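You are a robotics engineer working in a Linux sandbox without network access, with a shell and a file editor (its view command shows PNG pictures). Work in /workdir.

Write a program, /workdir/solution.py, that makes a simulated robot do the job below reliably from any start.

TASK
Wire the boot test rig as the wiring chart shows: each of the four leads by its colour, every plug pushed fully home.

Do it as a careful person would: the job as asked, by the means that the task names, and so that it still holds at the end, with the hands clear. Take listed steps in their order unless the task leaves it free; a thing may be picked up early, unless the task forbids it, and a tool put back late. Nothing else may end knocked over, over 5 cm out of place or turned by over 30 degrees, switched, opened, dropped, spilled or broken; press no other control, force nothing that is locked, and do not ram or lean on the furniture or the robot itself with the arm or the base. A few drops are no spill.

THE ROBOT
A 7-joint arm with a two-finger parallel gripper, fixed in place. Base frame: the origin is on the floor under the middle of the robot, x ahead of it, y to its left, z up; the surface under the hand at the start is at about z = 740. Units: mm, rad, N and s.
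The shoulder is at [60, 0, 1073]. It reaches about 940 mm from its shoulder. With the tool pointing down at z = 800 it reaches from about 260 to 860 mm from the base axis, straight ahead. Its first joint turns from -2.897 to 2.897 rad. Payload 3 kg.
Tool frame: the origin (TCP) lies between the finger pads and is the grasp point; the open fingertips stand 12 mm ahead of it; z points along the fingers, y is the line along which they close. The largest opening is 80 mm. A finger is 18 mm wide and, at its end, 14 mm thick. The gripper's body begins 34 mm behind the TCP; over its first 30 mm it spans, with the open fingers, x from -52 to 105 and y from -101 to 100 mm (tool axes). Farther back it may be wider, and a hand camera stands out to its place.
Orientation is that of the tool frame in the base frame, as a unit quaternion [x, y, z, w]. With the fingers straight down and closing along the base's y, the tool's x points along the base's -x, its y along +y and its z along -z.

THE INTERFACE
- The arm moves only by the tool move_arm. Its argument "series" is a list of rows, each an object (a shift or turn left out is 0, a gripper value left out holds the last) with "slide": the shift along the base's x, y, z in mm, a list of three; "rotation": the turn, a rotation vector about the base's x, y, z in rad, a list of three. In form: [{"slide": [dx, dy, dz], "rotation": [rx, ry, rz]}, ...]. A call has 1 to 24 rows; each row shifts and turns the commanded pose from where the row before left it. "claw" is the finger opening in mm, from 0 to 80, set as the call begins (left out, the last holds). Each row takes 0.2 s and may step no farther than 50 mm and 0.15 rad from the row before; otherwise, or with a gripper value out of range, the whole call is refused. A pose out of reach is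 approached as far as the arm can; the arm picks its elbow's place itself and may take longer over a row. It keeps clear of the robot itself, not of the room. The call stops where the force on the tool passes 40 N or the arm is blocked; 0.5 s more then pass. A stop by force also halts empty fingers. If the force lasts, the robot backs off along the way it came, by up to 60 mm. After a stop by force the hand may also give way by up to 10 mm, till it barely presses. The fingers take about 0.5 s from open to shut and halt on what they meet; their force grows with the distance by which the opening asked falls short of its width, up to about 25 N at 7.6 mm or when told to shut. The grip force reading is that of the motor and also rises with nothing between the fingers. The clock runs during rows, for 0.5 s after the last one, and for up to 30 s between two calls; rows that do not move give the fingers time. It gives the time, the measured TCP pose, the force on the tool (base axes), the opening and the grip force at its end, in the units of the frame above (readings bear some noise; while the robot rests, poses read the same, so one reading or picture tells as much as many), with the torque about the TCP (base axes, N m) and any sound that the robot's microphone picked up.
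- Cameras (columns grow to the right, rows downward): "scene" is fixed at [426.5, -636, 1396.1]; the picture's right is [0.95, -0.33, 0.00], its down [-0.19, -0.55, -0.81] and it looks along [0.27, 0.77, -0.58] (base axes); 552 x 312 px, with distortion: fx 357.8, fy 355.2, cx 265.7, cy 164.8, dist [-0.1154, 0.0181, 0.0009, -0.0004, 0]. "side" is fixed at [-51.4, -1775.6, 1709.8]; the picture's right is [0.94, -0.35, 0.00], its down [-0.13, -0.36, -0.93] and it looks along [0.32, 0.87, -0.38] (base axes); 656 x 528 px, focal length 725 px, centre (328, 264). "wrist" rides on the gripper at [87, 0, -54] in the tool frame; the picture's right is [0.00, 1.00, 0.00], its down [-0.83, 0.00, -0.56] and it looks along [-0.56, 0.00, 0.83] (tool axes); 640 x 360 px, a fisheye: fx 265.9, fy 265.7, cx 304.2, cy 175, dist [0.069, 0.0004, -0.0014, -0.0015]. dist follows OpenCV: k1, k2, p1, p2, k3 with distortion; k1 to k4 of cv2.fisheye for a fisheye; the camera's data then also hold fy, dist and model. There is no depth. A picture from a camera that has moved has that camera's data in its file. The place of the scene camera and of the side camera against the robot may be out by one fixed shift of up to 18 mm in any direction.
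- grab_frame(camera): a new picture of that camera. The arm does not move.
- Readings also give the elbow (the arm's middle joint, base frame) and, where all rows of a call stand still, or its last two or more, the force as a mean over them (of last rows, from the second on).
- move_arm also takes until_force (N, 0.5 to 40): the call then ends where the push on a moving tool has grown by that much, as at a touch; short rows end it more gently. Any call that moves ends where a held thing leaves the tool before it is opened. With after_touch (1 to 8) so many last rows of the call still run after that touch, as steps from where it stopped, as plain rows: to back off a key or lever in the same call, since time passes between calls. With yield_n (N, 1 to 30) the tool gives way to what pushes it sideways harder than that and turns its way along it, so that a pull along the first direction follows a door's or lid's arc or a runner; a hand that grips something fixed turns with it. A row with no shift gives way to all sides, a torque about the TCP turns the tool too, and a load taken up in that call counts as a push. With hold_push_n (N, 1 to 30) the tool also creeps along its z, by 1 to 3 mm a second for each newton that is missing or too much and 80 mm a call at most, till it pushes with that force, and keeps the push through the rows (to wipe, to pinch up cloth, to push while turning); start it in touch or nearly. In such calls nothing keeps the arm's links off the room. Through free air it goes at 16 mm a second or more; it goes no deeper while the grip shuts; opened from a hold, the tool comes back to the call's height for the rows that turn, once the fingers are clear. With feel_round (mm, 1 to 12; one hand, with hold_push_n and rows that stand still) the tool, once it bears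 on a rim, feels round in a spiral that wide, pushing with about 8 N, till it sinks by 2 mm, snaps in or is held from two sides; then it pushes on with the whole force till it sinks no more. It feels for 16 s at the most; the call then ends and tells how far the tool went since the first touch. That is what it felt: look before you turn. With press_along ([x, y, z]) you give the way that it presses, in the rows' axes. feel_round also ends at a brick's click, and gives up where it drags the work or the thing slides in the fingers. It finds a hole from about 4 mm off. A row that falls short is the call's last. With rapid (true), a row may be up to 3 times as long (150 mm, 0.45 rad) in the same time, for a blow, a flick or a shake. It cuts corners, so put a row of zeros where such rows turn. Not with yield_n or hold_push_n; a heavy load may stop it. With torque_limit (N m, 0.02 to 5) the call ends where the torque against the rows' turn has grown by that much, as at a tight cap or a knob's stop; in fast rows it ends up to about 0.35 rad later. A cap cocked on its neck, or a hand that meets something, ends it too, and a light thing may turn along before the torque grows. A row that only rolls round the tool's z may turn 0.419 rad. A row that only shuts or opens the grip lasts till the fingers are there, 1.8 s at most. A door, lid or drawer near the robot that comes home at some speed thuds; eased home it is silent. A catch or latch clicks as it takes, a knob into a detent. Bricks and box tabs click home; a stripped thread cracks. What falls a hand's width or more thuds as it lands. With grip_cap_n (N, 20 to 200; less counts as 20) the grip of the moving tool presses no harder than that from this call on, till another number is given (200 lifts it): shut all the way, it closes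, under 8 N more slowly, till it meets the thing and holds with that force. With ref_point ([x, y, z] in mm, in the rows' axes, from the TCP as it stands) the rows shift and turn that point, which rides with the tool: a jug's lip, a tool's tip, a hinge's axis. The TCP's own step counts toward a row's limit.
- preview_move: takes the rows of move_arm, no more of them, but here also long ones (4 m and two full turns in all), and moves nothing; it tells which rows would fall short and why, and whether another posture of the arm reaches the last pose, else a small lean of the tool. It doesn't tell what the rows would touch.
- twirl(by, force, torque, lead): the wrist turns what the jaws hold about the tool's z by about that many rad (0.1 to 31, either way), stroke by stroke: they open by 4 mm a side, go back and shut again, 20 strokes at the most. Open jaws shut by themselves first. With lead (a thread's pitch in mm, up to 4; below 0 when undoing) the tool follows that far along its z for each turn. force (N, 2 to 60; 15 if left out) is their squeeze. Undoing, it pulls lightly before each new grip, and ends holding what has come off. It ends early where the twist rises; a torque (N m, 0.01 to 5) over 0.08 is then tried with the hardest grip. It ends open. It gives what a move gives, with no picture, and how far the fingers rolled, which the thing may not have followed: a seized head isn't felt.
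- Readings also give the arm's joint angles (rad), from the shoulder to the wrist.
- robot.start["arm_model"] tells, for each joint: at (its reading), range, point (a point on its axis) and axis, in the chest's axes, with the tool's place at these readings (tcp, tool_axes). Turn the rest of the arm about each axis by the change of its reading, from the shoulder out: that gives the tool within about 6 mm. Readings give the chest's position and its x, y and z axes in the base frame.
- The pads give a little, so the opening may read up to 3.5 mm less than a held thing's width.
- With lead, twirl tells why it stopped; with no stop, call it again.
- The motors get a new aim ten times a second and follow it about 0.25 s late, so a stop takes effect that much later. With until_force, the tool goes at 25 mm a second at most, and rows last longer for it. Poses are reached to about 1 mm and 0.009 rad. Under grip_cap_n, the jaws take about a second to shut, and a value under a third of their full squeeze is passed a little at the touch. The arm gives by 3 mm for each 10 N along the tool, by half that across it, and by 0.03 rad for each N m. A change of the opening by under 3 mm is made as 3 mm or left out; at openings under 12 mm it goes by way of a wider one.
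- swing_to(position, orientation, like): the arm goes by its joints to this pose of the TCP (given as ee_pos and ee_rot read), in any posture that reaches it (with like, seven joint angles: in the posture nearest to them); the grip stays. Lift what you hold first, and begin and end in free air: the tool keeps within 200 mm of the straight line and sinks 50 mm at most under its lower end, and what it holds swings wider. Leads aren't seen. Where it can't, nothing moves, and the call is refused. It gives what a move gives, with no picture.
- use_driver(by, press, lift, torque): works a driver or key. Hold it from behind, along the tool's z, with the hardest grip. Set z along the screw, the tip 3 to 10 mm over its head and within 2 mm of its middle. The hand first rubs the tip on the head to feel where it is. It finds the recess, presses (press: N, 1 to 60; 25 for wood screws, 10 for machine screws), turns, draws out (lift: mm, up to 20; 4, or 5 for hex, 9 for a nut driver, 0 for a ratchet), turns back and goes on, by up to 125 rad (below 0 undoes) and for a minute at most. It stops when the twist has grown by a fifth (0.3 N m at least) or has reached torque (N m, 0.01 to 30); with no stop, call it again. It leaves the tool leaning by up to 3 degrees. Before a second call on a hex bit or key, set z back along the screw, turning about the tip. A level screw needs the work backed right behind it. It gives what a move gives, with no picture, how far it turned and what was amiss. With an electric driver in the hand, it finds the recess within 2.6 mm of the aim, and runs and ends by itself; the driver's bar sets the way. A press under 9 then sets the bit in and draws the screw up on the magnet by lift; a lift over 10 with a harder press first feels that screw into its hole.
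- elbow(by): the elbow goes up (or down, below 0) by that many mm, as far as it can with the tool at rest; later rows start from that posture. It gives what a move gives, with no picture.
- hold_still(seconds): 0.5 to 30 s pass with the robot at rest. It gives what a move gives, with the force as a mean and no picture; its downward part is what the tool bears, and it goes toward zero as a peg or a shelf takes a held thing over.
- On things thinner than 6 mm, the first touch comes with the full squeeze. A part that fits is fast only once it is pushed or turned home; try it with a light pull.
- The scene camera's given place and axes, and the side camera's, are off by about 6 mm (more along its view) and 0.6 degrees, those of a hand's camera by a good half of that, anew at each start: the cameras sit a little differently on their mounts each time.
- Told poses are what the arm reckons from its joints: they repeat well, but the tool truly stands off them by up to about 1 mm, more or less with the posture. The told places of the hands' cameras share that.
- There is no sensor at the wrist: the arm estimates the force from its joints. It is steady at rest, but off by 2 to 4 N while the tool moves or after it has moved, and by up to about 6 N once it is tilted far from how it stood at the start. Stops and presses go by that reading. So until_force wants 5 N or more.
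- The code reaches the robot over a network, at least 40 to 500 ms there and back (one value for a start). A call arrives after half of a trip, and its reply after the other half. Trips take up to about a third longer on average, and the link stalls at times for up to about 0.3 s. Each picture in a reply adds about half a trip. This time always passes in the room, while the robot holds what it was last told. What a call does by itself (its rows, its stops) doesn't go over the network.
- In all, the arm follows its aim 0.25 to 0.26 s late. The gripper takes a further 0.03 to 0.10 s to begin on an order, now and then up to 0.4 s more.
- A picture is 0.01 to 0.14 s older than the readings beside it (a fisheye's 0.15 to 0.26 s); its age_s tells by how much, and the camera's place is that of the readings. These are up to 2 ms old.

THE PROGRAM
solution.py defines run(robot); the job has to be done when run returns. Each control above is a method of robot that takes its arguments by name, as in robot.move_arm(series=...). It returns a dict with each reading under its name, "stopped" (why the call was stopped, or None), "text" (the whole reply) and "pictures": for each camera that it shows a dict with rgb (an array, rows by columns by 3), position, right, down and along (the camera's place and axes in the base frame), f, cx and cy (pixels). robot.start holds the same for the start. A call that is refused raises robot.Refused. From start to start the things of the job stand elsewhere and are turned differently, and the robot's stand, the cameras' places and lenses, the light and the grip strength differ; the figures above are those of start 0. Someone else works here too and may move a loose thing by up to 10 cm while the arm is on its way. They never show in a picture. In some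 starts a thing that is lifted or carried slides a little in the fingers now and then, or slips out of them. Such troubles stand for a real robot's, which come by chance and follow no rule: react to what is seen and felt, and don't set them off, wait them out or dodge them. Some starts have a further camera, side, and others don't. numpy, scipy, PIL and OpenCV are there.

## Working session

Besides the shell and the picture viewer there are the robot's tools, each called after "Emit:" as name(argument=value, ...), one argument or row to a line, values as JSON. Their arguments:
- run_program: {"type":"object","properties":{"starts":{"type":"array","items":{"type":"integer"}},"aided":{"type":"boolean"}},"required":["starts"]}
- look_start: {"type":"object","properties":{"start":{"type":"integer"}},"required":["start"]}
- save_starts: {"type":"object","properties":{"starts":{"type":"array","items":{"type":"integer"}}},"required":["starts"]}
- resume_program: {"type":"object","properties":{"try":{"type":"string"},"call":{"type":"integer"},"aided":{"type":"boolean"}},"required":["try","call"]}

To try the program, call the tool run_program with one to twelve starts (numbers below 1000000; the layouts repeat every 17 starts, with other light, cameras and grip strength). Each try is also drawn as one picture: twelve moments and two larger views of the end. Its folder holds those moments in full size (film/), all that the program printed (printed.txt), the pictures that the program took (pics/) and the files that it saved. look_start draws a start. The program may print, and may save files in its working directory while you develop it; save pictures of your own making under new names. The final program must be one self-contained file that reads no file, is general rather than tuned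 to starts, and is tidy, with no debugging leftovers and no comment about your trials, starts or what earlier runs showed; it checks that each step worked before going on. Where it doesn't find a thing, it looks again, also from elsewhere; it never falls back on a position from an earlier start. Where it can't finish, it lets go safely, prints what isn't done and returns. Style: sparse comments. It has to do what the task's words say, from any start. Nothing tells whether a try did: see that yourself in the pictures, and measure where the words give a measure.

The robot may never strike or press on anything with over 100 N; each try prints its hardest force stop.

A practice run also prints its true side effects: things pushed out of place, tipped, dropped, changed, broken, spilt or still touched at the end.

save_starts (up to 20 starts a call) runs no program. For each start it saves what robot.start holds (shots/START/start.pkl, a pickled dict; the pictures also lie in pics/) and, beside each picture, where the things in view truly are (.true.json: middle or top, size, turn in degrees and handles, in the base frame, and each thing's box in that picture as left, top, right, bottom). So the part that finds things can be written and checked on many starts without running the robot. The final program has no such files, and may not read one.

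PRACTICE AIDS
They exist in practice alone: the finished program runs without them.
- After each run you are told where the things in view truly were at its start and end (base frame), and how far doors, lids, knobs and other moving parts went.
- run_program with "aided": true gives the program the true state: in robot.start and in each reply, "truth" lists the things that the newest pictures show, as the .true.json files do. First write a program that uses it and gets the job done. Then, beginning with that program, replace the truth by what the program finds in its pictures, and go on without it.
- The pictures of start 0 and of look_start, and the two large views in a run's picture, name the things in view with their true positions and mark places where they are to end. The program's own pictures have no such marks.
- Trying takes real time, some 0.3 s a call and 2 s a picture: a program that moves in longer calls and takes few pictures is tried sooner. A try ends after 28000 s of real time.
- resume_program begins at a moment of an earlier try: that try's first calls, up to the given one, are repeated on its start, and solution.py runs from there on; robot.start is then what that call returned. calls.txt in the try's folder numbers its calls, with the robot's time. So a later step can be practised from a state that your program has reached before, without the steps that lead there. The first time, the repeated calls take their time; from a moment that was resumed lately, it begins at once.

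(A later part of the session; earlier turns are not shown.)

```bash
cd /workdir && sed -n 420,820p solution.py
```

```text
    close_ups = [(-95, 250, 120, -10, 20), (-80, 215, 115, 18, 22), (-65, 150, 160, 0, 0), (-80, 40, 110, -20, 26),
                 (-85, -60, 125, 20, 18), (-65, -250, 160, 0, 0), (-80, -290, 115, -20, 22), (-90, -370, 120, 15, 20)]
    for x, y, z in ((480, 120, 1000), (440, 280, 1040), (440, -60, 1040), (520, 120, 960)):
        arm.through([(np.array([*arm.aim_at[:2], max(arm.aim_at[2], 960)]), None),
                     (np.array([x, y, z], float), tool_axes(0, np.radians(18)))], claw=80.0)
        rig, mismatch = spot_rig(arm.look())
        if mismatch > 0.47:
            continue
        views = []
        for *at, yaw, pitch in close_ups:
            arm.go(rig.world(at), tool_axes(rig.yaw + np.radians(yaw), np.radians(pitch)), rest=2)
            views.append(arm.look())
        try:
            rig, arm.mount = refine_rig(rig, views, arm.mount)
            return rig
        except Trouble as trouble:
            print(trouble)
    raise Trouble("the instruments were not found")


class Plug:
    """A loose plug: the middle of its body and its heading, in the rig's frame."""

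    def __init__(self, colour, at, yaw, score):
        self.colour, self.at, self.yaw, self.score = colour, np.asarray(at, float), yaw, score

    def covers(self, xy):
        offset = xy - self.at
        return np.linalg.norm(offset) <= 30 and abs(offset @ heading(self.yaw + np.pi / 2)[:2]) <= 9


def greenness(rgb):
    c = np.log(np.asarray(rgb, np.float32) + 4)
    return c[..., 1] - (c[..., 0] + c[..., 2]) / 2


def blur(image, sigma):
    return cv2.GaussianBlur(image, (0, 0), sigma)


def lead_cover(image, valid, step):
    """How much of each cell of a top view is covered by each lead's colour, and where the mat is."""
    filler = blur(image * valid[..., None], 12 / step) / (blur(valid, 12 / step)[..., None] + 1e-6)
    filled = np.where(valid[..., None] > 0, image, filler)
    ground = cv2.medianBlur(np.clip(filled, 0, 255).astype(np.uint8), int(22 / step) * 2 + 1).astype(np.float32)
    mat = np.clip((greenness(ground) - 0.08) / 0.16, 0, 1)[..., None]
    expected = mat * np.float32(MAT_COLOUR) + (1 - mat) * np.float32(TABLE_COLOUR)
    colour = blur(filled, 0.6 / step) / blur((ground + 1) / expected, 3 / step)
    change = colour - expected
    paints = [np.float32(c) for c in (*LEAD_COLOURS.values(), BLACK_SHEEN, MAT_COLOUR)] + [0.87 * expected]
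    amounts, misses = [], []
    for paint in paints:
        way = paint - expected
        amount = np.clip((change * way).sum(-1) / ((way ** 2).sum(-1) + 1), 0, 1.3)
        amounts.append(np.minimum(amount, 1))
        misses.append(np.linalg.norm(change - amount[..., None] * way, axis=-1))
    misses = np.array(misses)
    odds = np.exp((misses.min(0) - misses) / 2)
    red, dark, yellow, white, sheen = (np.array(amounts) * odds / odds.sum(0))[:5]
    # Shadows on the mat stay green, black is greyer or much darker; the other leads' shaded flanks are left out.
    mat = mat[..., 0]
    grey = np.clip((0.27 - greenness(colour)) / 0.14 + np.maximum(50 - colour[..., 1], 0) / 16, 0, 1)
    black = np.clip((dark + sheen - 0.35) / 0.55, 0, 1) * (1 - mat + mat * grey)
    neutral = (np.ptp(colour, axis=-1) < 0.3 * colour.mean(-1)) & (colour.mean(-1) < 125)
    black = np.maximum(black, np.minimum(ndimage.grey_closing(black, int(3 / step) * 2 + 1), grey * mat * neutral))
    red, yellow, white = np.array([red, yellow, white]) * (1 - black)
    flanks = ndimage.maximum_filter(red + yellow + white, int(2.5 / step) * 2 + 1)
    return np.array([red, black * np.clip(1.7 - 2.5 * flanks, 0, 1), yellow, white]), mat


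class TopView:
    """What some views show of a part of the table, as a grid in the rig's frame."""

    def __init__(self, rig, lo, hi, step, height=4.0):
        self.rig, self.lo, self.step = rig, np.asarray(lo, float), step
        x, y = np.meshgrid(*(np.arange(a, b, step) for a, b in zip(lo, hi)), indexing="ij")
        self.xy = np.stack([x, y], -1)
        self.points = rig.world(np.stack([x, y, np.full_like(x, height)], -1)).astype(np.float32)
        self.sums = np.zeros((len(LEAD_COLOURS) + 2, *x.shape), np.float32)
        self.blend()

    def blend(self):
        self.seen = self.sums[0] > 1e-9
        self.mat, *cover = self.sums[1:] / (self.sums[0] + 1e-12)
        self.cover = dict(zip(LEAD_COLOURS, cover))

    def add(self, view):
        clear = view.clear.copy()
        for box in self.rig.housings(1.5):
            view.outline(clear, self.rig.world(box_points(*box, 5)), 0)
        sight = view.at - self.points
        steep = unit(sight)[..., 2] > 0.6
        for part in ndimage.find_objects(steep.astype(int)):
            uv, sight = view.project(self.points[part]), sight[part]
            valid = ((sample(clear, uv) > 0.99) & steep[part]).astype(np.float32)
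            cover, mat = lead_cover(sample(view.rgb, uv), valid, self.step)
            inset = np.minimum(ndimage.distance_transform_edt(valid) * self.step / 15, 1)
            weight = inset * (100 * sight[..., 2] / (sight ** 2).sum(-1)) ** 6
            self.sums[(..., *part)] += np.array([np.ones_like(mat), mat, *cover]) * weight
        self.blend()
        return self

    def read(self, layer, xy, outside=0.0):
        return sample(layer.astype(np.float32), ((xy[..., :2] - self.lo) / self.step)[..., ::-1], outside)

    def filled(self, colours, bodies_only=()):
        """Where leads of these colours lie; of some, the cable can be left out."""
        cover = [ndimage.grey_opening(self.cover[c], int(7 / self.step)) if c in bodies_only else self.cover[c]
                 for c in colours]
        return sum(cover) > 0.6

    def floor(self, xy, yaw, reach):
        """The height of the mat or the table: under a spot, and under the fingers on either side of it."""
        spots = np.array([[(u, side * reach) for u in (-9, 0, 9)] for side in (0, 1, -1)]) @ frame(yaw)[:2, :2].T + xy
        return np.where(self.read(self.mat, spots).max(1) > 0.5, 0.0, -MAT_THICKNESS)

    def plug_fit(self, colour, at, yaw):
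        """Near 1 where a plug of that colour lies so; both arguments may be arrays."""
        front, side = PLUGS[colour].length / 2, PLUGS[colour].width / 2
        zones = [(0.2, (-front - 26, -0.7), (-front - 2, 0.7)), (-0.3, (front + 13, -1.5), (front + 22, 1.5))]
        for s in (1, -1):
            zones += [(0.3, (1 - front, s * side * 0.5), (front - 1, s * (side - 0.5))),
                      (-0.3, (-front, s * (side + 1)), (front, s * (side + 3.5))),
                      (0.1, (front - 5, s * side * 0.5), (front, s * (side - 1))),
                      (-0.1, (front, s * side * 0.5), (front + 5, s * (side - 1))),
                      (-0.08, (-front - 7, s * (side - 0.7)), (-front, s * side))]
        c, s = np.cos(yaw)[..., None], np.sin(yaw)[..., None]
        score = 0
        for weight, lo, hi in zones:
            u, v = np.array(list(itertools.product(np.linspace(lo[0], hi[0], 8), np.linspace(lo[1], hi[1], 4)))).T
            xy = at[..., None, :] + np.stack([c * u - s * v, s * u + c * v], -1)
            score = score + weight * self.read(self.cover[colour], xy).mean(-1)
        return score

    def plugs(self, colour, least=0.4):
        """The plugs of one colour, the surest first."""
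        thick = blur(self.cover[colour], PLUGS[colour].width / 3 / self.step)
        peaks = (thick == ndimage.maximum_filter(thick, int(9 / self.step))) & (thick > 0.4)
        found = []
        for at in self.xy[peaks][np.argsort(-thick[peaks])[:12]]:
            poses = np.array([(*(at + d * heading(yaw)[:2]), yaw)
                              for yaw in np.radians(np.arange(-180, 180, 10)) for d in range(-12, 13, 4)])
            for size in (2.0, 2.0, 1.0, 1.0, 0.5, 0.25, 0.0):
                scores = self.plug_fit(colour, poses[:, :2], poses[:, 2])
                best = poses[scores.argmax()]
                poses = best + box_points((-1, -1, -0.04), (1, 1, 0.04), 5) * size
            # A bend in the cable goes on ahead; a plug ends there.
            ahead = best[:2] + 32 * np.array([heading(best[2] + a)[:2] for a in np.linspace(-1.3, 1.3, 40)])
            score = scores.max() - 0.18 * self.read(self.cover[colour], ahead).max()
            found.append(Plug(colour, best[:2], wrap(best[2]), score))
        kept = []
        for plug in sorted(found, key=lambda p: -p.score):
            if plug.score > least and not any(other.covers(plug.at) for other in kept):
                kept.append(plug)
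        return kept

    def trace(self, colour, plugs):
        """The run of a lead from end to end, a point each 2 mm; None if it isn't seen."""
        skip = round(2 / self.step)
        own = blur(self.cover[colour], 1 / self.step)[::skip, ::skip]
        other = sum(c for name, c in self.cover.items() if name != colour)[::skip, ::skip]
        gap = ndimage.distance_transform_edt(own < 0.35) * 2
        inside = (gap <= 4) | ((gap <= 18) & ndimage.binary_dilation(other > 0.3))
        parts, count = ndimage.label(inside, np.ones((3, 3)))
        sizes = np.bincount(parts[own > 0.35], minlength=count + 1)
        if sizes.max() < 60:
            return None
        last_cell = np.array(own.shape) - 1
        ends = [tuple(np.clip(np.round((p.at - self.lo) / 2).astype(int), 0, last_cell)) for p in plugs]
        inside = parts == (parts[ends[0]] if ends else sizes.argmax())
        if not all(inside[end] for end in ends):
            inside = gap < 40
        number = np.cumsum(inside).reshape(inside.shape) - 1
        cells = np.argwhere(inside)
        toll = (1 / (0.05 + np.maximum(own, 0.3 * other) ** 2))[inside]
        links = []
        for way in ((0, 1), (1, 0), (1, 1), (1, -1)):
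            near = np.clip(cells + way, 0, last_cell)
            a = np.flatnonzero(inside[tuple(near.T)])
            b = number[tuple(near[a].T)]
            links.append((a, b, (toll[a] + toll[b]) * np.hypot(*way)))
        a, b, cost = map(np.concatenate, zip(*links))
        graph = sparse.csr_matrix((cost, (a, b)), (len(cells),) * 2)

        def farthest(node):
            far, before = dijkstra(graph, False, node, return_predecessors=True)
            return np.where((own[inside] > 0.35) & np.isfinite(far), far, -1).argmax(), before

        first = number[ends[0]] if ends else farthest(own[inside].argmax())[0]
        last, before = farthest(first)
        path = [number[ends[1]] if len(ends) > 1 else last]
        while before[path[-1]] >= 0:
            path.append(before[path[-1]])
        if path[-1] != first or len(path) < 15:
            return None
        line = ndimage.gaussian_filter1d(self.lo + 2.0 * cells[path[::-1]], 2, axis=0, mode="nearest")
        along = np.append(0, np.cumsum(np.linalg.norm(np.diff(line, axis=0), axis=1)))
        return np.stack([np.interp(np.arange(0, along[-1], 2), along, c) for c in line.T], -1)


class Lead:
    """A lead with one or two loose ends, as a top view shows it."""

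    def __init__(self, top, colour, ends, least=0.4):
        self.top, self.colour = top, colour
        found = top.plugs(colour, least)[:4]
        shortest = LENGTHS[colour] - 30 if ends == 2 else 130
        for self.plugs in itertools.combinations(found, ends):
            self.line = top.trace(colour, self.plugs)
            self.whole = self.line is not None and shortest < 2 * len(self.line) < LENGTHS[colour] + 70 - 20 * ends
            if self.whole:
                return
        self.plugs = [p for p in found[:1] if p.score > 0.5]
        self.line, self.whole = top.trace(colour, self.plugs), False

    def is_under(self, other):
        """Whether the other lead hides this one where their runs meet."""
        meeting = np.linalg.norm(self.line[:, None] - other.line, axis=-1).min(1) < 5
        return (meeting & self.hidden_by(other.colour)).any()

    def hidden_by(self, colour):
        return self.top.read(self.top.cover[colour] - self.top.cover[self.colour], self.line) > 0.3

    def left_to_right(self):
        """The two plugs in the order that leaves no twist in the loop."""
        way = np.diff(self.line[::4], axis=0)
        first, last = self.plugs
        angles = np.unwrap([first.yaw + np.pi, *np.arctan2(way[:, 1], way[:, 0]), last.yaw])
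        return self.plugs if angles[-1] - angles[0] + first.yaw - last.yaw > 0 else self.plugs[::-1]


def stands_out(view, rig, colour, socket):
    """How far the plug in a socket is from home, by the step at its rear; None if there is none."""
    y, step = rig.local(rig.sockets[socket])[1], 0.5
    top = TopView(rig, (-110, y - 50), (0, y + 50), step, SOCKET_HEIGHT).add(view)
    x = np.arange(-50, -16, step)
    spots = np.stack(np.meshgrid(x, y + np.arange(-13, 13, step), indexing="ij"), -1)
    width = np.convolve(top.read(top.cover[colour], spots).sum(1) * step, np.ones(8) / 8, "valid")
    rear = (width[8:] - width[:-8]).argmax() + 8
    if 0.7 < width[rear] / PLUGS[colour].width < 1.4 and width[rear - 8] < 0.8 * width[rear]:
        return -x[rear] - PLUGS[colour].length
    return None


# The hand leans back while it holds a plug, just enough to keep the gripper's body off each instrument.
LEANS = {"supply": 31, "boot": 12, "meter": 21, "dock": 12}
# How far the TCP is behind the front of a held plug's body.
GRIP_BACK = 25.0
# The height of free air over the instruments, and how far back the arm still reaches it.
HIGH, NEAR = 185.0, -290.0

# A hold on a lead with the fingers straight down; tether is how far it may get from a seated end.
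Grip = namedtuple("Grip", "xy yaw width opening floor tether")


def lean_for(socket):
    return np.radians(LEANS[SOCKETS[socket][0]])


def tip_drop(pitch):
    """How far the fingertips reach below the TCP."""
    return 12 * np.cos(pitch) + 9 * abs(np.sin(pitch))


def grip_spot(plug):
    return plug.at + (PLUGS[plug.colour].length / 2 - GRIP_BACK) * heading(plug.yaw)[:2]


def hand_points(opening):
    gap = opening / 2
    boxes = [((-22, -101, -64), (22, 101, -34)), ((-32, -101, -110), (32, 101, -64)),
             ((-53, -40, -90), (-30, 40, -47)), ((30, -24, -105), (108, 24, -52))]
    for side in (1, -1):
        boxes += [((-9, side * gap, -9), (9, side * (gap + 14), 12)),
                  ((-12, side * gap, -36), (12, side * (gap + 30), -9))]
    return np.concatenate([box_points(lo, hi, 9) for lo, hi in boxes])


class Hand:
    """The arm's moves at the rig. Places are in the rig's frame."""

    def __init__(self, arm, rig):
        self.arm, self.rig = arm, rig
        self.ahead = heading(rig.yaw)
        self.seated = set()
        # Spots where the fingers met something on their way down.
        self.balks = []

    @property
    def at(self):
        return self.rig.local(self.arm.at)

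    def pose(self, at, yaw, pitch):
        return self.rig.world(at), tool_axes(self.rig.yaw + yaw, pitch)

    def room(self, at, axes, opening):
        """The gap between the hand and the instruments with their seated plugs."""
        points = self.rig.local(at + hand_points(opening) @ axes.T)
        boxes = self.rig.housings(0)
        for name in self.seated:
            y = SOCKETS[name][1]
            boxes.append((np.array([-55, y - 9, 30]), np.array([0, y + 9, SOCKET_HEIGHT + 6])))
        return min(np.linalg.norm(np.maximum(np.maximum(lo - points, points - hi), 0), axis=1).min()
                   for lo, hi in boxes)

    def fits(self, at, yaw, pitch, opening, margin=5):
        pose = self.pose(at, yaw, pitch)
        return self.room(*pose, opening) > margin and self.arm.posture(*pose) is not None

    def travel(self, at, yaw, pitch, floor, opening=None):
        """Up, across and down, at the lowest height from floor on that clears the instruments."""
        arm = self.arm
        goal, axes = self.pose(at, yaw, pitch)
        turn = Rotation.from_matrix(axes @ arm.aim.T).as_rotvec()
        for height in (floor, max(floor, 110), max(floor, 160)):
            ends = [np.array([*p[:2], max(p[2], self.rig.origin[2] + height)]) for p in (arm.aim_at, goal)]
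            if all(self.room(ends[0] + t * (ends[1] - ends[0]), Rotation.from_rotvec(t * turn).as_matrix() @ arm.aim,
                             max(arm.opening, opening or 0)) > 5 for t in np.linspace(0, 1, 12)):
                break
        options = {} if opening is None else {"claw": float(opening)}
        if not arm.through([(ends[0], None), (ends[1], axes), (goal, None)], **options):
            raise Trouble("a move was stopped or fell short")

    def rise(self):
        x, y, z = self.at
        if z < HIGH - 10:
            stops = [(x, y, max(z, 75)), (max(x, NEAR), y, HIGH)]
            self.arm.through([(self.rig.world(stop), None) for stop in stops], step=48, rest=0)
        if self.at[2] < 70:
            raise Trouble("the hand could not rise")

    def hover(self, at, yaw, pitch, opening):
        """Takes the empty hand to a pose by way of the free air over the instruments."""
        arm, over = self.arm, (max(at[0], NEAR), at[1], max(at[2], HIGH))
        self.rise()
        if self.at[2] > HIGH - 25:
            arm.swing(*self.pose(over, yaw, pitch))
        goal, axes = self.pose(at, yaw, pitch)
        if not (np.allclose(arm.aim_at, goal) and np.allclose(arm.aim, axes) and abs(arm.opening - opening) < 2):
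            self.travel(at, yaw, pitch, 70, opening)

    def look_from(self, places):
        """A picture from the first of these camera places, each with its pitch, that can be reached."""
        for camera, pitch in places:
            at = np.array(camera) - tool_axes(0, pitch) @ [87, 0, -54]
            if self.fits(at, 0.0, pitch, 80, 10):
                self.hover(at, 0.0, pitch, 80)
                return self.arm.look()
        raise Trouble("no place to look from")

    def look_at(self, xy, height):
        return self.look_from(((share * xy[0] - height * np.tan(pitch + np.radians(22)), share * xy[1], height), pitch)
                              for share in (1, 0.85, 0.7, 0.55) for pitch in np.radians([-12, -4, 4, 12, -20, 20]))

    def look_at_socket(self, socket):
        return self.look_from(((x, SOCKETS[socket][1] - aside, 205), pitch)
                              for x in (-65, -85, -110) for aside in (0, 45, 90) for pitch in np.radians([-4, 4, 10]))

    def pinch(self, xy, yaw, pitch, opening, floor, step=2.5):
        """Lowers the fingertips to just over the floor, or over a step up to that high, and shuts them."""
        arm, level = self.arm, floor + tip_drop(pitch)
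        self.travel((*xy, level + 9), yaw, pitch, 70, opening)
        arm.go(self.rig.world((*xy, level + 1.3)), step=1.3, until_force=6.0)
        if self.at[2] - level > step + 0.5:
            self.balks.append(xy)
            raise Trouble("the fingers did not get down to the table")
        if arm.reading["stopped"]:
            arm.shift(UP, rest=0)
        arm.grip(0)

    def holds(self, width):
        return abs(self.arm.opening - width + 0.7) < 2

    def tow(self, grip, yaw, goal, goal_yaw, lift):
        """Takes a cable or a plug between the fingertips and draws it to another place."""
        self.hover((*grip.xy, 70), yaw, 0.0, grip.opening)
        self.pinch(grip.xy, yaw, 0.0, grip.opening, grip.floor, 5)
        try:
            if not self.holds(grip.width):
                raise Trouble("the lead was missed")
            at, axes = self.pose((*goal, tip_drop(0) + 5), goal_yaw, 0.0)
            self.arm.through([(self.arm.aim_at + lift * UP, None), (at + max(lift - 3, 0) * UP, axes), (at, None)],
                             step=25)
        finally:
            self.arm.grip(grip.width + 14)

    def take(self, plug, lean, floor):
        width = PLUGS[plug.colour].width
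        self.pinch(grip_spot(plug), plug.yaw, lean, width + 10, floor)
        if not self.holds(width):
            self.arm.grip(width + 10)
            raise Trouble(f"the {plug.colour} plug was missed")

    def lay(self, plug, lean):
        """Puts the held plug down as given."""
        try:
            self.travel((*grip_spot(plug), tip_drop(lean) + 5), plug.yaw, lean, 70)
        finally:
            self.arm.grip(PLUGS[plug.colour].width + 10)

    def mouth(self, colour, socket):
```

```bash
cd /workdir && sed -n 820,1210p solution.py
```

```text
    def mouth(self, colour, socket):
        """The hand's place at which a held plug's tip meets its socket."""
        shape = PLUGS[colour]
        above = tip_drop(lean_for(socket)) + 1 - shape.height / 2
        return self.rig.local(self.rig.sockets[socket]) + [-GRIP_BACK - shape.pin, 0, above]

    def press(self, rows, **options):
        """Runs the rows under a steady push towards the panels."""
        arm = self.arm
        arm.send(rows, hold_push_n=24.0, press_along=self.ahead.tolist(), **options)
        arm.aim_at, arm.aim = arm.at, arm.axes

    def feel_for(self, _socket):
        """Feels round with a plug whose tip has missed the hole."""
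        self.arm.shift(-5 * self.ahead, step=2.5)
        self.press(self.arm.still(3), feel_round=6.0)

    def rock_into(self, socket):
        """Rocks a plug that binds in its socket, leaning only away from the instrument."""
        nod, wag = 0.027 * heading(self.rig.yaw + np.pi / 2), 0.027 * UP
        turns = [-nod, -nod, wag, -wag, -wag, wag, nod, nod] * 2
        rows = [{"slide": [0.0] * 3, "rotation": turn.tolist()} for turn in turns]
        self.press(self.arm.still(3) + rows + self.arm.still(2),
                   ref_point=(self.rig.sockets[socket] - self.arm.at).tolist())

    def insert(self, colour, socket):
        """Carries the held plug to its socket and pushes it home; it stays in the hand if that fails."""
        arm, width, mouth = self.arm, PLUGS[colour].width, self.mouth(colour, socket)
        self.travel(mouth - [12, 0, 0], 0.0, lean_for(socket), 72)
        if not self.holds(width):
            raise Trouble(f"the {colour} plug slipped from the fingers")
        arm.sounds.discard("snap")
        arm.shift(36 * self.ahead, step=2, until_force=21.0)
        entered = self.at[0] > mouth[0] + 3
        for remedy in (self.rock_into, self.feel_for) if entered else (self.feel_for, self.rock_into):
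            if "snap" not in arm.sounds and self.holds(width):
                remedy(socket)
        if "snap" not in arm.sounds:
            arm.shift(-36 * self.ahead, step=8)
            raise Trouble(f"the {colour} plug did not go into {socket}")
        self.seated.add(socket)
        self.press(arm.still(4))
        self.leave(colour)

    def press_home(self, colour, socket, gap):
        """Takes hold of the plug in a socket and pushes it once more; False if the fingers find none."""
        arm, shape, lean = self.arm, PLUGS[colour], lean_for(socket)
        at = self.mouth(colour, socket) + [shape.pin - gap, 0, 0]
        self.hover(at + [-10, 0, 45], 0.0, lean, shape.width + 12)
        arm.through([(self.rig.world(at + 20 * UP), None), (self.rig.world(at), None)], step=10)
        arm.grip(0)
        found = self.holds(shape.width)
        if found:
            self.rock_into(socket)
            self.press(arm.still(4))
        self.leave(colour)
        return found

    def leave(self, colour):
        """Lets go of a plug while it is still being pushed, so that it is never pulled, and backs away."""
        arm = self.arm
        arm.grip(PLUGS[colour].width + 12)
        arm.through([(arm.aim_at + 25 * UP - 18 * self.ahead, None),
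                     (arm.aim_at + (HIGH - self.at[2]) * UP - 55 * self.ahead, None)], rest=0)


# How far a wired lead's loop stands out from the panels, with room to spare.
LOOP_DEPTH = 150.0
# Where the plugs of a loose lead wait so that they can't be dragged under a loop.
PARKED = -205.0
CABLE_WIDTH = 3.8
STATIONS = [(-150, -430), (-150, -200), (-150, 20), (-150, 260), (-320, 260), (-320, -70), (-320, -400)]


def finger_room(top, filled, xy, yaw, width, reach):
    """Whether the table is bare where the fingers come down on both sides of something that wide."""
    u, v = np.meshgrid(np.arange(-11, 13, 2.0), np.arange(width / 2 + 4, width / 2 + reach, 1.5))
    spots = np.stack([np.append(u, u), np.append(v, -v)], -1) @ frame(yaw)[:2, :2].T + xy
    return top.read(filled, spots).sum() < 3


def overlap(colour, points):
    """How far these points have to go back to be clear of that colour's loop."""
    left, right = (SOCKETS[name][1] for name in CHART[colour])
    x, y = np.atleast_2d(points).T
    return max(np.max(x[(y < left + 40) & (y > right - 40)], initial=-1e3) + LOOP_DEPTH, 0)


class Job:
    """Chooses and makes one step after another, each from fresh pictures."""

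    def __init__(self, hand):
        self.hand = hand
        self.top = self.hanging = None
        self.leads = {}
        self.expected = {}
        # Failed attempts at each socket, and steps since the last plug went in.
        self.setbacks = dict.fromkeys(SOCKETS, 0)
        self.idle = 0
        self.chance = np.random.default_rng(0)

    def open_sockets(self, colour):
        return [name for name in CHART[colour] if name not in self.hand.seated]

    def with_open(self, count):
        return [colour for colour in CHART if len(self.open_sockets(colour)) == count]

    def under_loops(self, points):
        return max((overlap(colour, points) for colour in self.with_open(0)), default=0)

    def whim(self):
        """A cost that grows while nothing is gained, so that the same move isn't made over and over."""
        return 25 * max(self.idle - 3, 0) * self.chance.random()

    def observe(self, colours):
        """Looks where the leads are expected, and then all over until each is seen whole."""
        self.top = top = TopView(self.hand.rig, (-470, -640), (110, 500), 1.0)
        stations, self.leads = list(STATIONS), {}
        while missing := [c for c in colours if c not in self.leads or not self.leads[c].whole]:
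            hints = [c for c in missing if c in self.expected]
            if hints:
                spot = self.expected.pop(min(hints, key=lambda c: abs(self.expected[c][1] - self.hand.at[1])))
            elif stations:
                spot = stations.pop(np.linalg.norm(stations - self.hand.at[:2], axis=1).argmin())
            else:
                break
            top.add(self.hand.look_at(spot, 260))
            # With nowhere left to look from, a poorer likeness to a plug has to do.
            self.leads = {c: Lead(top, c, len(self.open_sockets(c)), 0.4 if stations else 0.27) for c in colours}
            for lead in self.leads.values():
                # From far to one side the picture is too coarse to go by.
                lead.whole = lead.whole and np.percentile(top.read(top.sums[0], lead.line), 15) > 1e-4
        self.leads = {c: lead for c, lead in self.leads.items() if lead.line is not None}
        self.hanging = np.zeros_like(top.seen)
        for colour in self.with_open(0):
            left, right = (SOCKETS[name][1] for name in CHART[colour])
            region = (top.xy[..., 0] > -LOOP_DEPTH) & (top.xy[..., 1] < left + 25) & (top.xy[..., 1] > right - 25)
            self.hanging |= ndimage.maximum_filter(top.filled([colour]), 25) | (region & ~top.seen)
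        for colour, lead in self.leads.items():
            self.expected[colour] = (lead.line.min(0) + lead.line.max(0)) / 2 - [15, 0]

    def can_take(self, top, filled, plug, socket):
        width, spot, lean = PLUGS[plug.colour].width, grip_spot(plug), lean_for(socket)
        level = np.ptp(top.floor(spot, plug.yaw, width / 2 + 10)[1:]) == 0
        return (level and finger_room(top, filled, spot, plug.yaw, width, 19)
                and self.hand.fits((*spot, tip_drop(lean)), plug.yaw, lean, width + 10, 4))

    def anchor(self, colour):
        """Where a lead's seated plug is, or None."""
        return next((np.array([-15, SOCKETS[name][1]]) for name in CHART[colour] if name in self.hand.seated), None)

    def body_grips(self, plug):
        """Holds on a plug; at a pinch the fingers may land on a loose cable."""
        width = PLUGS[plug.colour].width
        for harmless in ([], self.with_open(2)):
            filled = self.top.filled(CHART, harmless)
            for along in (0, 7, -7):
                xy = plug.at + along * heading(plug.yaw)[:2]
                if finger_room(self.top, filled, xy, plug.yaw, width, 21):
                    floor = self.top.floor(xy, plug.yaw, width / 2 + 18).max()
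                    yield Grip(xy, plug.yaw, width, width + 14, floor, LENGTHS[plug.colour] - 40)

    def cable_grips(self, lead, order):
        filled, anchor, tether = self.top.filled(CHART), self.anchor(lead.colour), np.inf
        for i in order:
            xy, way = lead.line[i], lead.line[i + 4] - lead.line[i - 4]
            yaw = np.arctan2(way[1], way[0])
            if anchor is not None:
                first, last = np.linalg.norm(lead.line[[0, -1]] - anchor, axis=1)
                left_over = LENGTHS[lead.colour] - 2 * i * len(lead.plugs)
                tether = min(first + 2 * i, last + 2 * (len(lead.line) - i), left_over) - 35
            for opening in (32, 18):
                floors = self.top.floor(xy, yaw, opening / 2 + 13)
                if floors[0] == floors.max() and finger_room(self.top, filled, xy, yaw, 6, opening / 2 + 12):
                    yield Grip(xy, yaw, CABLE_WIDTH, opening, floors[0], tether)
                    break

    def try_tow(self, lead, grip, goal, turn, lift):
        """Makes the move, with the hand either way round; False if it can't be made safely."""
        anchor, path = self.anchor(lead.colour), np.linspace(grip.xy, goal, 40)
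        if anchor is not None and np.linalg.norm(goal - anchor) > grip.tether:
            return False
        if any(np.linalg.norm(grip.xy - xy) < 4 for xy in self.hand.balks[-4:]):
            return False
        if self.top.read(self.hanging, path).any():
            if not any(lead.hidden_by(colour).any() for colour in self.with_open(0)):
                lift = 50
            elif self.idle < 6:
                return False
        for start in sorted(wrap(grip.yaw + np.array([0, np.pi])), key=lambda a: abs(a + turn / 2 - 0.3)):
            poses = itertools.product([(grip.xy, start), (goal, start + turn)], (12, 85))
            fits = (self.hand.fits((*xy, z), yaw, 0.0, grip.opening) for (xy, yaw), z in poses)
            if abs(start + turn) < 3 and all(fits):
                self.expected[lead.colour] += (goal - grip.xy) * (0.8 if anchor is None else 0.4)
                self.hand.tow(grip, start, goal, start + turn, lift)
                return True
        return False

    def pull_back(self, lead, to):
        """Draws a loose lead away from the panels by the middle of its cable, till all of it is that far back."""
        count, by = len(lead.line), max(lead.line[:, 0].max() - to, 40)
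        room = ndimage.distance_transform_edt(~self.top.filled([c for c in CHART if c != lead.colour]))
        home = np.mean([SOCKETS[name][1] for name in CHART[lead.colour]]) - lead.line[:, 1].mean()

        def cost(shift):
            crowding = np.maximum(40 - self.top.read(room, lead.line[[0, -1]] + shift, 40), 0).sum()
            return 2 * (by + shift[0]) + crowding + 0.3 * abs(shift[1]) + 0.2 * abs(shift[1] - home) + self.whim()

        order = sorted(range(22, count - 22, 3), key=lambda i: abs(i - count / 2) + self.whim() / 2)
        for grip in self.cable_grips(lead, order):
            back = min(by, 440 + grip.xy[0])
            shifts = [back * np.array([-a, b]) for a in (1, 0.8, 0.6) for b in (0, -0.25, 0.25, -0.5, 0.5)]
            if any(shift[0] < -20 and self.try_tow(lead, grip, grip.xy + shift, 0.0, 5)
                   for shift in sorted(shifts, key=cost)):
                return True
        return False

    def free_places(self, lead, plug, socket):
        """Places where a plug could lie and be taken from, the handiest first."""
        side = 1 if socket == CHART[lead.colour][0] else -1
        anchor = self.anchor(lead.colour)
        loose_mate = next((p.at for p in lead.plugs if p is not plug), plug.at - [0, 100 * side])
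        mate = loose_mate if anchor is None else anchor
        options = []
        for at in map(np.array, itertools.product(range(-270, -70, 15), range(-480, 380, 15))):
            span = np.linalg.norm(at - mate)
            excess = max(span - LENGTHS[lead.colour] + 130, 0)
            if side * (at - mate)[1] > 60 and (anchor is None or not excess) and self.under_loops(at) == 0:
                cost = np.linalg.norm(at - plug.at) + 0.7 * np.linalg.norm(at - [-110, SOCKETS[socket][1]])
                # The cable's spring splays a plug the more, the farther it lies from its mate.
                splay = side * np.radians(np.clip(0.4 * (span - 100), 0, 60))
                options.append((cost + excess + self.whim(), *at, splay))
        filled = self.top.filled([c for c in CHART if c != lead.colour]) | ~self.top.seen
        near = ndimage.maximum_filter(filled, 15)
        for _, x, y, yaw in sorted(options):
            place = Plug(lead.colour, (x, y), yaw, 0)
            bed = place.at + np.linspace(-40, 30, 15)[:, None] * heading(yaw)[:2]
            if np.linalg.norm(place.at - plug.at) > 30 and not self.top.read(near, bed).any():
                turned = [Plug(lead.colour, place.at - [10, 0], yaw + turn, 0) for turn in (-0.3, 0.3)]
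                if all(self.can_take(self.top, filled, p, socket) for p in (place, *turned)):
                    yield place

    def shift_plug(self, lead, plug, socket):
        """Moves a plug that can't be taken to a better place, by its body or else by the cable."""
        order = np.arange(22, min(len(lead.line) - 5, 100), 3)
        order = order if plug is lead.plugs[0] else len(lead.line) - 1 - order
        grips = [*itertools.islice(self.body_grips(plug), 2), *self.cable_grips(lead, order)]
        if self.setbacks[socket] > 3:
            grips = [grips[i] for i in self.chance.permutation(len(grips))]
        places = list(itertools.islice(self.free_places(lead, plug, socket), 6))
        for grip, place in itertools.product(grips, places):
            turn = wrap(place.yaw - plug.yaw) if np.linalg.norm(grip.xy - plug.at) < 70 else 0.0
            if self.try_tow(lead, grip, place.at + frame(turn)[:2, :2] @ (grip.xy - plug.at), turn, 20):
                return
        # Failing that, the plug is fed back along its own cable, or towards the robot.
        for by, way, grip in itertools.product((60, 40, 25, 15), (heading(plug.yaw)[:2], np.array([1, 0])), grips):
            if self.try_tow(lead, grip, grip.xy - by * way, 0.0, 3):
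                return
        raise Trouble(f"no room to move the {lead.colour} plug")

    def next_lead(self):
        """A lead that lies on top, those in the middle of the mat first."""
        def rank(lead):
            others = [o for o in self.leads.values() if o is not lead]
            return (sum(lead.is_under(o) for o in others), lead.colour in ("black", "yellow"),
                    sum(overlap(lead.colour, o.line) > 0 for o in others))
        return min(self.leads.values(), key=rank)

    def ends(self, lead):
        """The plugs with their sockets, first the one whose move disturbs the other least."""
        if len(lead.plugs) == 1:
            leftmost = lead.plugs[0].at[1] > lead.line[-1, 1]
            return [(lead.plugs[0], self.open_sockets(lead.colour)[0 if leftmost else -1])]
        plugs, sockets = lead.left_to_right(), CHART[lead.colour]
        spreads = [(SOCKETS[sockets[i]][1] - plugs[1 - i].at[1]) * (1, -1)[i] for i in (0, 1)]
        uncrossed = [i for i in np.argsort(spreads) if spreads[i] > 55] or [np.argmax(spreads)]
        return [(plugs[i], sockets[i]) for i in uncrossed]

    def plug_in(self, lead, plug, socket):
        hand, lean = self.hand, lean_for(socket)
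        top = TopView(hand.rig, plug.at - 75, plug.at + 75, 0.5).add(hand.look_at(plug.at, 165))
        found = [p for p in top.plugs(lead.colour) if np.linalg.norm(p.at - plug.at) < 18]
        if not found or abs(wrap(found[0].yaw - plug.yaw)) > 0.5:
            raise Trouble(f"the {lead.colour} plug is no longer where it was seen")
        if not self.can_take(top, top.filled(CHART), found[0], socket):
            return self.shift_plug(lead, plug, socket)
        floors = top.floor(grip_spot(found[0]), found[0].yaw, PLUGS[lead.colour].width / 2 + 17)
        hand.take(found[0], lean, floors.max())
        self.expected[lead.colour] = (self.expected[lead.colour] + [-150, SOCKETS[socket][1]]) / 2
        try:
            # A tip that lies under the edge of a loop is drawn clear before it is lifted.
            if 0 < (back := self.under_loops(plug.at + 26 * heading(plug.yaw)[:2])) < 45:
                hand.arm.shift(3 * UP - back * hand.ahead, step=15)
            hand.insert(lead.colour, socket)
        except Trouble:
            if hand.arm.opening > 1:
                hand.lay(next(self.free_places(lead, plug, socket), plug), lean)
            raise
        self.idle = 0

    def wire_end(self, lead):
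        """Plugs in an end of the lead, or moves one so that it can be taken next time."""
        ends, filled = self.ends(lead), self.top.filled(CHART)
        ready = [(p, s) for p, s in ends if self.setbacks[s] % 3 < 2 and self.can_take(self.top, filled, p, s)]
        plug, socket = (ready or ends)[0]
        self.setbacks[socket] += 1
        if ready:
            self.plug_in(lead, plug, socket)
        else:
            self.shift_plug(lead, plug, socket)
            self.setbacks[socket] += -self.setbacks[socket] % 3

    def step(self):
        self.idle += 1
        self.observe(self.with_open(1) or self.with_open(2))
        if not self.leads:
            raise Trouble("no loose lead is seen")
        lead = self.next_lead()
        if (self.idle < 6 or self.idle % 3 == 0) and any(self.pull_back(*pull) for pull in self.pulls(lead)):
            return
        if not lead.plugs:
            raise Trouble(f"no plug of the {lead.colour} lead is seen")
        self.wire_end(lead)

    def pulls(self, lead):
        """The leads that should be drawn back before this one goes on, and how far."""
        if self.anchor(lead.colour) is not None:
            if not lead.plugs:
                yield lead, 0
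            return
        for other in self.leads.values():
            if other is not lead and overlap(lead.colour, other.line) > 0:
                yield other, PARKED
        if self.under_loops(lead.line) > 0:
            yield lead, PARKED
        if not lead.whole:
            yield lead, -120
            return
        # The plug that waits gets dragged towards its socket, and has to stay within the hand's reach.
        first, socket = self.ends(lead)[0]
        x, y = next(p.at for p in lead.plugs if p is not first)
        goal = next(SOCKETS[name][1] for name in CHART[lead.colour] if name != socket)
        if self.under_loops(np.linspace((x + 35, y), (x + 35, goal), 20)) > 0:
            yield lead, PARKED
        if x > -70 or first.at[0] > -45:
            yield lead, -115

    def inspect(self):
        """Looks at each seated plug; one in doubt is pressed again, and a socket found empty counts as open."""
        hand = self.hand
        seated = [(colour, socket) for colour in CHART for socket in CHART[colour] if socket in hand.seated]
        for colour, socket in sorted(seated, key=lambda end: SOCKETS[end[1]][1]):
            gap = stands_out(hand.look_at_socket(socket), hand.rig, colour, socket)
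            if gap is None or gap > 0.7:
                if not hand.press_home(colour, socket, min(gap or 0, PLUGS[colour].pin)):
                    hand.seated.remove(socket)

    def work(self):
        """True once every plug is in and has been seen to be."""
        arm = self.hand.arm
        for _ in range(90):
            try:
                if "pop" in arm.sounds or len(self.with_open(0)) == len(CHART):
                    arm.sounds.discard("pop")
                    self.inspect()
                    if len(self.with_open(0)) == len(CHART) and "pop" not in arm.sounds:
                        return True
                elif self.idle > 16:
                    break
                else:
                    self.step()
            except (Trouble, arm.robot.Refused) as trouble:
                print(f"Trying again: {trouble}.")
        return False


def run(robot):
    arm = Arm(robot)
    try:
        hand = Hand(arm, find_rig(arm))
    except Trouble as trouble:
        print(f"Not done: no lead is wired, as {trouble}.")
        return
    if Job(hand).work():
        print("All four leads are wired.")
        return
    arm.grip(max(arm.opening, 28))
    with contextlib.suppress(Trouble):
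        hand.rise()
    missing = [f"{colour} to {socket}" for colour in CHART for socket in CHART[colour] if socket not in hand.seated]
    print("Not done:", ", ".join(missing) or "the last check of the plugs")
```

```bash
cd /workdir && ls; cat st.sh; ls -d */028* 2>/dev/null; ./st.sh 028 200 | head -120
```

```text
__pycache__
b.sh
build.sh
exp_base.py
final.sh
geo.py
ins.py
mont.py
off.py
pics
runs
shots
show.py
solution.py
solution_015.py
src
src_013
src_014
src_015
src_027
st.sh
start0
t1.py
t10.py
t11.py
t12.py
t13.py
t14.py
t15.py
t16.py
t17.py
t18.py
t19.py
t2.py
t20.py
t21.py
t22.py
t23.py
t24.py
t25.py
t3.py
t4.py
t5.py
t6.py
t7.py
t8.py
t9.py
tv.py
v
#!/bin/bash
# brief log of runs: st.sh 013 [width]
for d in /workdir/runs/$1*; do echo "== ${d##*/} $(cat $d/printed.txt | tail -3 | tr '\n' ' ') $(tail -1 $d/out.txt)"; if [ -n "$2" ]; then grep -v '^      \|^   touch \|^real' $d/out.txt | cut -c1-${2}; else grep 'TROUBLE\|FEEL\|SHIFT\|Error\|CHECK\|pop' $d/out.txt | cut -c1-120; fi; done
runs/028_start1701
runs/028_start1703
runs/028_start1706
runs/028_start1708
runs/028_start1710
runs/028_start1712
runs/028_start1714
runs/028_start1715
== 028_start1701 Trying again: the red plug slipped from the fingers. Trying again: the black plug slipped from the fingers. All four leads are wired.  real 689.69 cpu 52.21
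RIG None
STATE t 54.9 0 {'r': ([(-62, 131, -14, 0.72), (-98, 5, -15, 0.7)], 364, True), 'b': ([(-121, 183, -5, 0.85), (-109, 292, -5, 0.72)], 352, True), 'y': ([(-68, -190, 12, 0.69), (-36, -336, 11, 0.65)], 3
   TOW [-190.77 -290.06] 99.63 3.8 32 [-357.61 -331.77] 0.0 5
   PULL yellow 166.85
STATE t 89.4 0 {'r': ([(-96, 5, -15, 0.7), (-68, 130, -17, 0.54)], 362, True), 'b': ([(-109, 293, -5, 0.89), (-121, 183, -7, 0.84)], 348, True), 'y': ([(-204, -360, 19, 0.64), (-228, -241, 8, 0.61)], 
   TAKE white [-115.5    72.12] -4.01 0.88 to boot USB
   INSERT white boot USB True [9.32 0.2  0.47]
   HOME [9.52 0.2  0.47] [-23.9, -0.7, 7.1]
STATE t 117.0 1 {'w': ([(-131, -129, -3, 0.75)], 436, True)}
   TAKE white [-131.38 -127.38] -1.43 0.87 to dock USB
   INSERT white dock USB True [ 9.47 -0.18  0.31]
   HOME [ 9.67 -0.18  0.31] [-22.6, 0.3, 7.1]
STATE t 148.7 2 {'r': ([(-61, 130, -14, 0.73), (-97, 3, -17, 0.66)], 366, True), 'b': ([(-121, 183, -6, 0.88), (-109, 293, -4, 0.75)], 346, True), 'y': ([(-203, -360, 19, 0.63), (-227, -241, 8, 0.61)]
   TOW [-234.69  292.41] 37.59 3.8 32 [-328.88  292.41] 0.0 5
   PULL black 94.19
STATE t 176.1 2 {'r': ([(-62, 131, -14, 0.72), (-97, 3, -18, 0.65)], 364, True), 'b': ([(-204, 313, 3, 0.86), (-205, 210, 4, 0.84)], 344, True), 'y': ([(-203, -360, 18, 0.65), (-227, -241, 8, 0.6)], 3
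   TOW [-216.24  104.65] 76.44 3.8 32 [-267.68  104.65] 0.0 5
   PULL red 51.44
STATE t 205.4 2 {'r': ([(-118, 138, -14, 0.71), (-141, 21, -8, 0.66)], 366, True), 'b': ([(-204, 313, 3, 0.85), (-204, 210, 4, 0.85)], 346, True), 'y': ([(-203, -360, 18, 0.65), (-228, -241, 8, 0.64)]
   TAKE red [-142.25   22.26] -7.14 0.91 to boot IN+
   FAULT drop red boot IN+ 0.0
   TROUBLE the red plug slipped from the fingers
STATE t 240.9 2 {'r': ([(-119, 137, -13, 0.72), (-143, 16, -11, 0.63)], 364, True), 'b': ([(-204, 313, 3, 0.86), (-204, 209, 4, 0.86)], 348, True), 'y': ([(-203, -360, 18, 0.65), (-228, -241, 8, 0.62)
   TAKE red [-144.25   17.12] -10.29 0.9 to boot IN+
   FAULT drop red boot IN+ 0.0
   TROUBLE the red plug slipped from the fingers
STATE t 275.3 2 {'r': ([(-119, 137, -13, 0.74), (-146, 11, -14, 0.64)], 362, True), 'b': ([(-203, 313, 3, 0.85), (-204, 210, 4, 0.85)], 348, True), 'y': ([(-204, -359, 19, 0.65), (-228, -240, 8, 0.6)]
   TAKE red [-119.81  137.06] -14.01 0.87 to supply +
   INSERT red supply + True [11.34  0.44  0.56]
   HOME [11.64  0.54  0.46] [-25.2, -7.0, 4.9]
STATE t 304.6 3 {'r': ([(-142, 19, -70, 0.67)], 370, True)}
   TOW [-142.37   19.26] -69.71 10.5 24.5 [-120.   45.] 15.44 20
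   SHIFT red [-120.   45.] -54.27
STATE t 326.0 3 {'r': ([(-120, 47, -56, 0.68)], 376, True)}
   TAKE red [-120.07   49.06] -55.16 0.9 to boot IN+
   INSERT red boot IN+ True [10.95  0.18  0.09]
   HOME [11.25  0.38 -0.11] [-22.9, -5.5, 8.3]
STATE t 359.4 4 {'b': ([(-203, 313, 3, 0.9), (-203, 209, 3, 0.87)], 348, True), 'y': ([(-204, -360, 19, 0.63), (-228, -241, 8, 0.63)], 386, True)}
   TAKE black [-203.75  210.  ] 3.72 0.89 to boot IN-
   FAULT drop black boot IN- 0.0
   TROUBLE the black plug slipped from the fingers
STATE t 392.4 4 {'b': ([(-204, 207, 7, 0.89), (-204, 313, 4, 0.82)], 344, True), 'y': ([(-203, -360, 18, 0.62), (-228, -241, 8, 0.62)], 386, True)}
   TAKE black [-204.07  207.17] 7.14 0.93 to boot IN-
   INSERT black boot IN- True [12.39  0.28  0.27]
   HOME [12.49  0.28  0.07] [-25.1, -3.2, 8.1]
STATE t 422.3 5 {'b': ([(-154, 220, 67, 0.9)], 290, True)}
   TAKE black [-154.12  219.  ] 66.85 0.93 to supply -
   FAULT slide 7 0.79
   INSERT black supply - False [13.24  0.04  0.69]
   FEEL black supply - rock_into True [17.44  0.15 -0.21]
   HOME [17.24  0.25 -0.11] [-24.8, -7.3, 3.1]
STATE t 459.7 6 {'y': ([(-203, -360, 19, 0.65), (-228, -241, 8, 0.62)], 386, True)}
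   TAKE yellow [-228.88 -241.53] 7.14 0.8 to boot SENSE
   INSERT yellow boot SENSE False [ 6.67  0.06 -1.64]
   FEEL yellow boot SENSE rock_into True [13.07  0.06 -0.24]
   HOME [13.07  0.06 -0.24] [-24.6, -3.4, 6.8]
STATE t 492.0 7 {'y': ([(-170, -272, -71, 0.69)], 324, True)}
   TAKE yellow [-170.25 -270.62] -70.86 0.92 to meter V
   INSERT yellow meter V True [11.05  0.13  0.32]
   HOME [11.25  0.03  0.42] [-22.2, 0.9, 5.5]
   GAP dock USB 0.0 15.17 7.19
   GAP meter V -0.5 10.48 6.63
   GAP boot USB 0.5 14.9 6.9
   GAP boot SENSE 0.0 10.85 6.94
   GAP boot IN- 0.0 9.27 5.21
   GAP boot IN+ 0.5 10.74 6.7
   GAP supply - 1.0 8.83 5.67
   CHECK supply - 1.0
   GAP supply + 0.0 11.93 7.53
== 028_start1703 Trying again: the black plug slipped from the fingers. Trying again: the yellow plug slipped from the fingers. All four leads are wired.  real 840.27 cpu 61.84
RIG None
STATE t 55.9 0 {'r': ([(-63, 0, 1, 0.64), (-87, 134, 12, 0.46)], 368, True), 'b': ([(-50, 374, 11, 0.8), (-31, 266, 9, 0.79)], 348, True), 'y': ([(-58, -317, 2, 0.58), (-53, -467, 1, 0.5)], 390, True)
   TOW [-173.94  293.92] 97.18 3.8 32 [-344.27  293.92] 0.0 5
   PULL black 170.33
STATE t 86.5 0 {'r': ([(-87, 133, 11, 0.71), (-63, -1, 1, 0.65)], 368, True), 'b': ([(-220, 372, 9, 0.85), (-201, 259, 6, 0.85)], 344, True), 'y': ([(-58, -316, 3, 0.73), (-54, -467, 0, 0.47)], 388, T
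   TOW [-261.97   34.25] 68.65 3.8 32 [-361.41    9.39] 0.0 5
   PULL white 99.44
STATE t 120.7 0 {'r': ([(-87, 134, 10, 0.7), (-62, 0, 1, 0.64)], 368, True), 'b': ([(-220, 372, 9, 0.84), (-202, 259, 6, 0.83)], 346, True), 'y': ([(-58, -316, 3, 0.72), (-53, -468, 0, 0.47)], 390, Tr
   TAKE red [-63.5    0.75] 2.01 0.89 to boot IN+
   INSERT red boot IN+ True [13.06 -0.15  0.08]
   HOME [13.16 -0.05 -0.02] [-25.2, -4.6, 6.2]
STATE t 149.5 1 {'r': ([(-87, 137, 3, 0.73)], 366, True)}
   TAKE red [-87.38 136.12] 2.58 0.87 to supply +
   INSERT red supply + True [13.27 -0.46 -0.18]
   HOME [13.37 -0.26 -0.28] [-23.5, -8.3, 2.2]
STATE t 184.0 2 {'b': ([(-220, 372, 9, 0.87), (-201, 259, 5, 0.84)], 346, True), 'y': ([(-58, -316, 3, 0.73), (-53, -467, 1, 0.47)], 388, True), 'w': ([(-220, -79, 5, 0.74), (-187, 78, -4, 0.72)], 440
   TOW [-196.   -394.47] 89.93 3.8 32 [-343.93 -394.47] 0.0 5
   PULL yellow 147.93
STATE t 214.6 2 {'b': ([(-201, 259, 5, 0.87), (-219, 372, 9, 0.86)], 346, True), 'y': ([(-197, -454, 5, 0.67), (-202, -330, -3, 0.66)], 386, True), 'w': ([(-220, -79, 5, 0.74), (-187, 78, -4, 0.72)], 
   TOW [-219.88  -78.75] 4.84 16 30 [-195. -105.] -38.07 20
   SHIFT white [-195. -105.] -33.22
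STATE t 244.7 2 {'b': ([(-201, 259, 6, 0.86), (-219, 372, 10, 0.86)], 348, True), 'y': ([(-196, -455, 5, 0.66), (-201, -330, -3, 0.65)], 388, True), 'w': ([(-196, -104, -19, 0.78), (-188, 79, -17, 0.7
   TAKE white [-197.12 -102.88] -17.42 0.88 to dock USB
   INSERT white dock USB True [ 9.35 -0.13  0.64]
   HOME [ 9.65 -0.13  0.34] [-22.0, -0.1, 4.9]
STATE t 276.0 3 {'w': ([(-156, -37, 64, 0.77)], 450, True)}
   TAKE white [-157.25  -39.38] 64.3 0.89 to boot USB
   FAULT slide 7 0.09
   INSERT white boot USB True [16.77  0.07  0.61]
   HOME [16.97  0.07  0.81] [-26.6, -2.1, 7.9]
STATE t 312.0 4 {'b': ([(-201, 259, 6, 0.88), (-220, 372, 9, 0.86)], 348, True), 'y': ([(-196, -454, 5, 0.66), (-201, -330, -3, 0.65)], 388, True)}
   TAKE black [-200.63  259.11] 6.85 0.93 to boot IN-
   INSERT black boot IN- True [12.12 -0.08  0.15]
   HOME [12.22  0.02 -0.05] [-24.4, -4.5, 6.7]
STATE t 341.4 5 {'b': ([(-232, 219, 100, 0.79)], 284, True)}
   TOW [-231.74  218.75] 100.29 10.5 24.5 [-165.  165.] -57.94 20
   SHIFT black [-165.  165.] 42.35
STATE t 363.3 5 {'b': ([(-164, 167, 60, 0.88)], 350, True)}
   TAKE black [-163.75  166.86] 58.57 0.93 to supply -
   FAULT drop black supply - 0.0
   TROUBLE the black plug slipped from the fingers
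STATE t 392.1 5 {'b': ([(-139, 166, 52, 0.8)], 352, True)}
   TOW [-185.45  105.74] 53.14 3.8 32 [-226.08   90.24] 0.0 20
   SHIFT black [-180.  150.] 43.04
STATE t 412.0 5 {'b': ([(-186, 151, 70, 0.9)], 348, True)}
   TOW [-212.69   79.28] 69.19 3.8 32 [-206.83   48.28] 0.0 20
   SHIFT black [-180.  120.] 36.36
STATE t 432.3 5 {'b': ([(-187, 122, 75, 0.9)], 348, True)}
   TOW [-206.16   55.51] 71.24 3.8 32 [-227.91   62.04] -49.87 20
```

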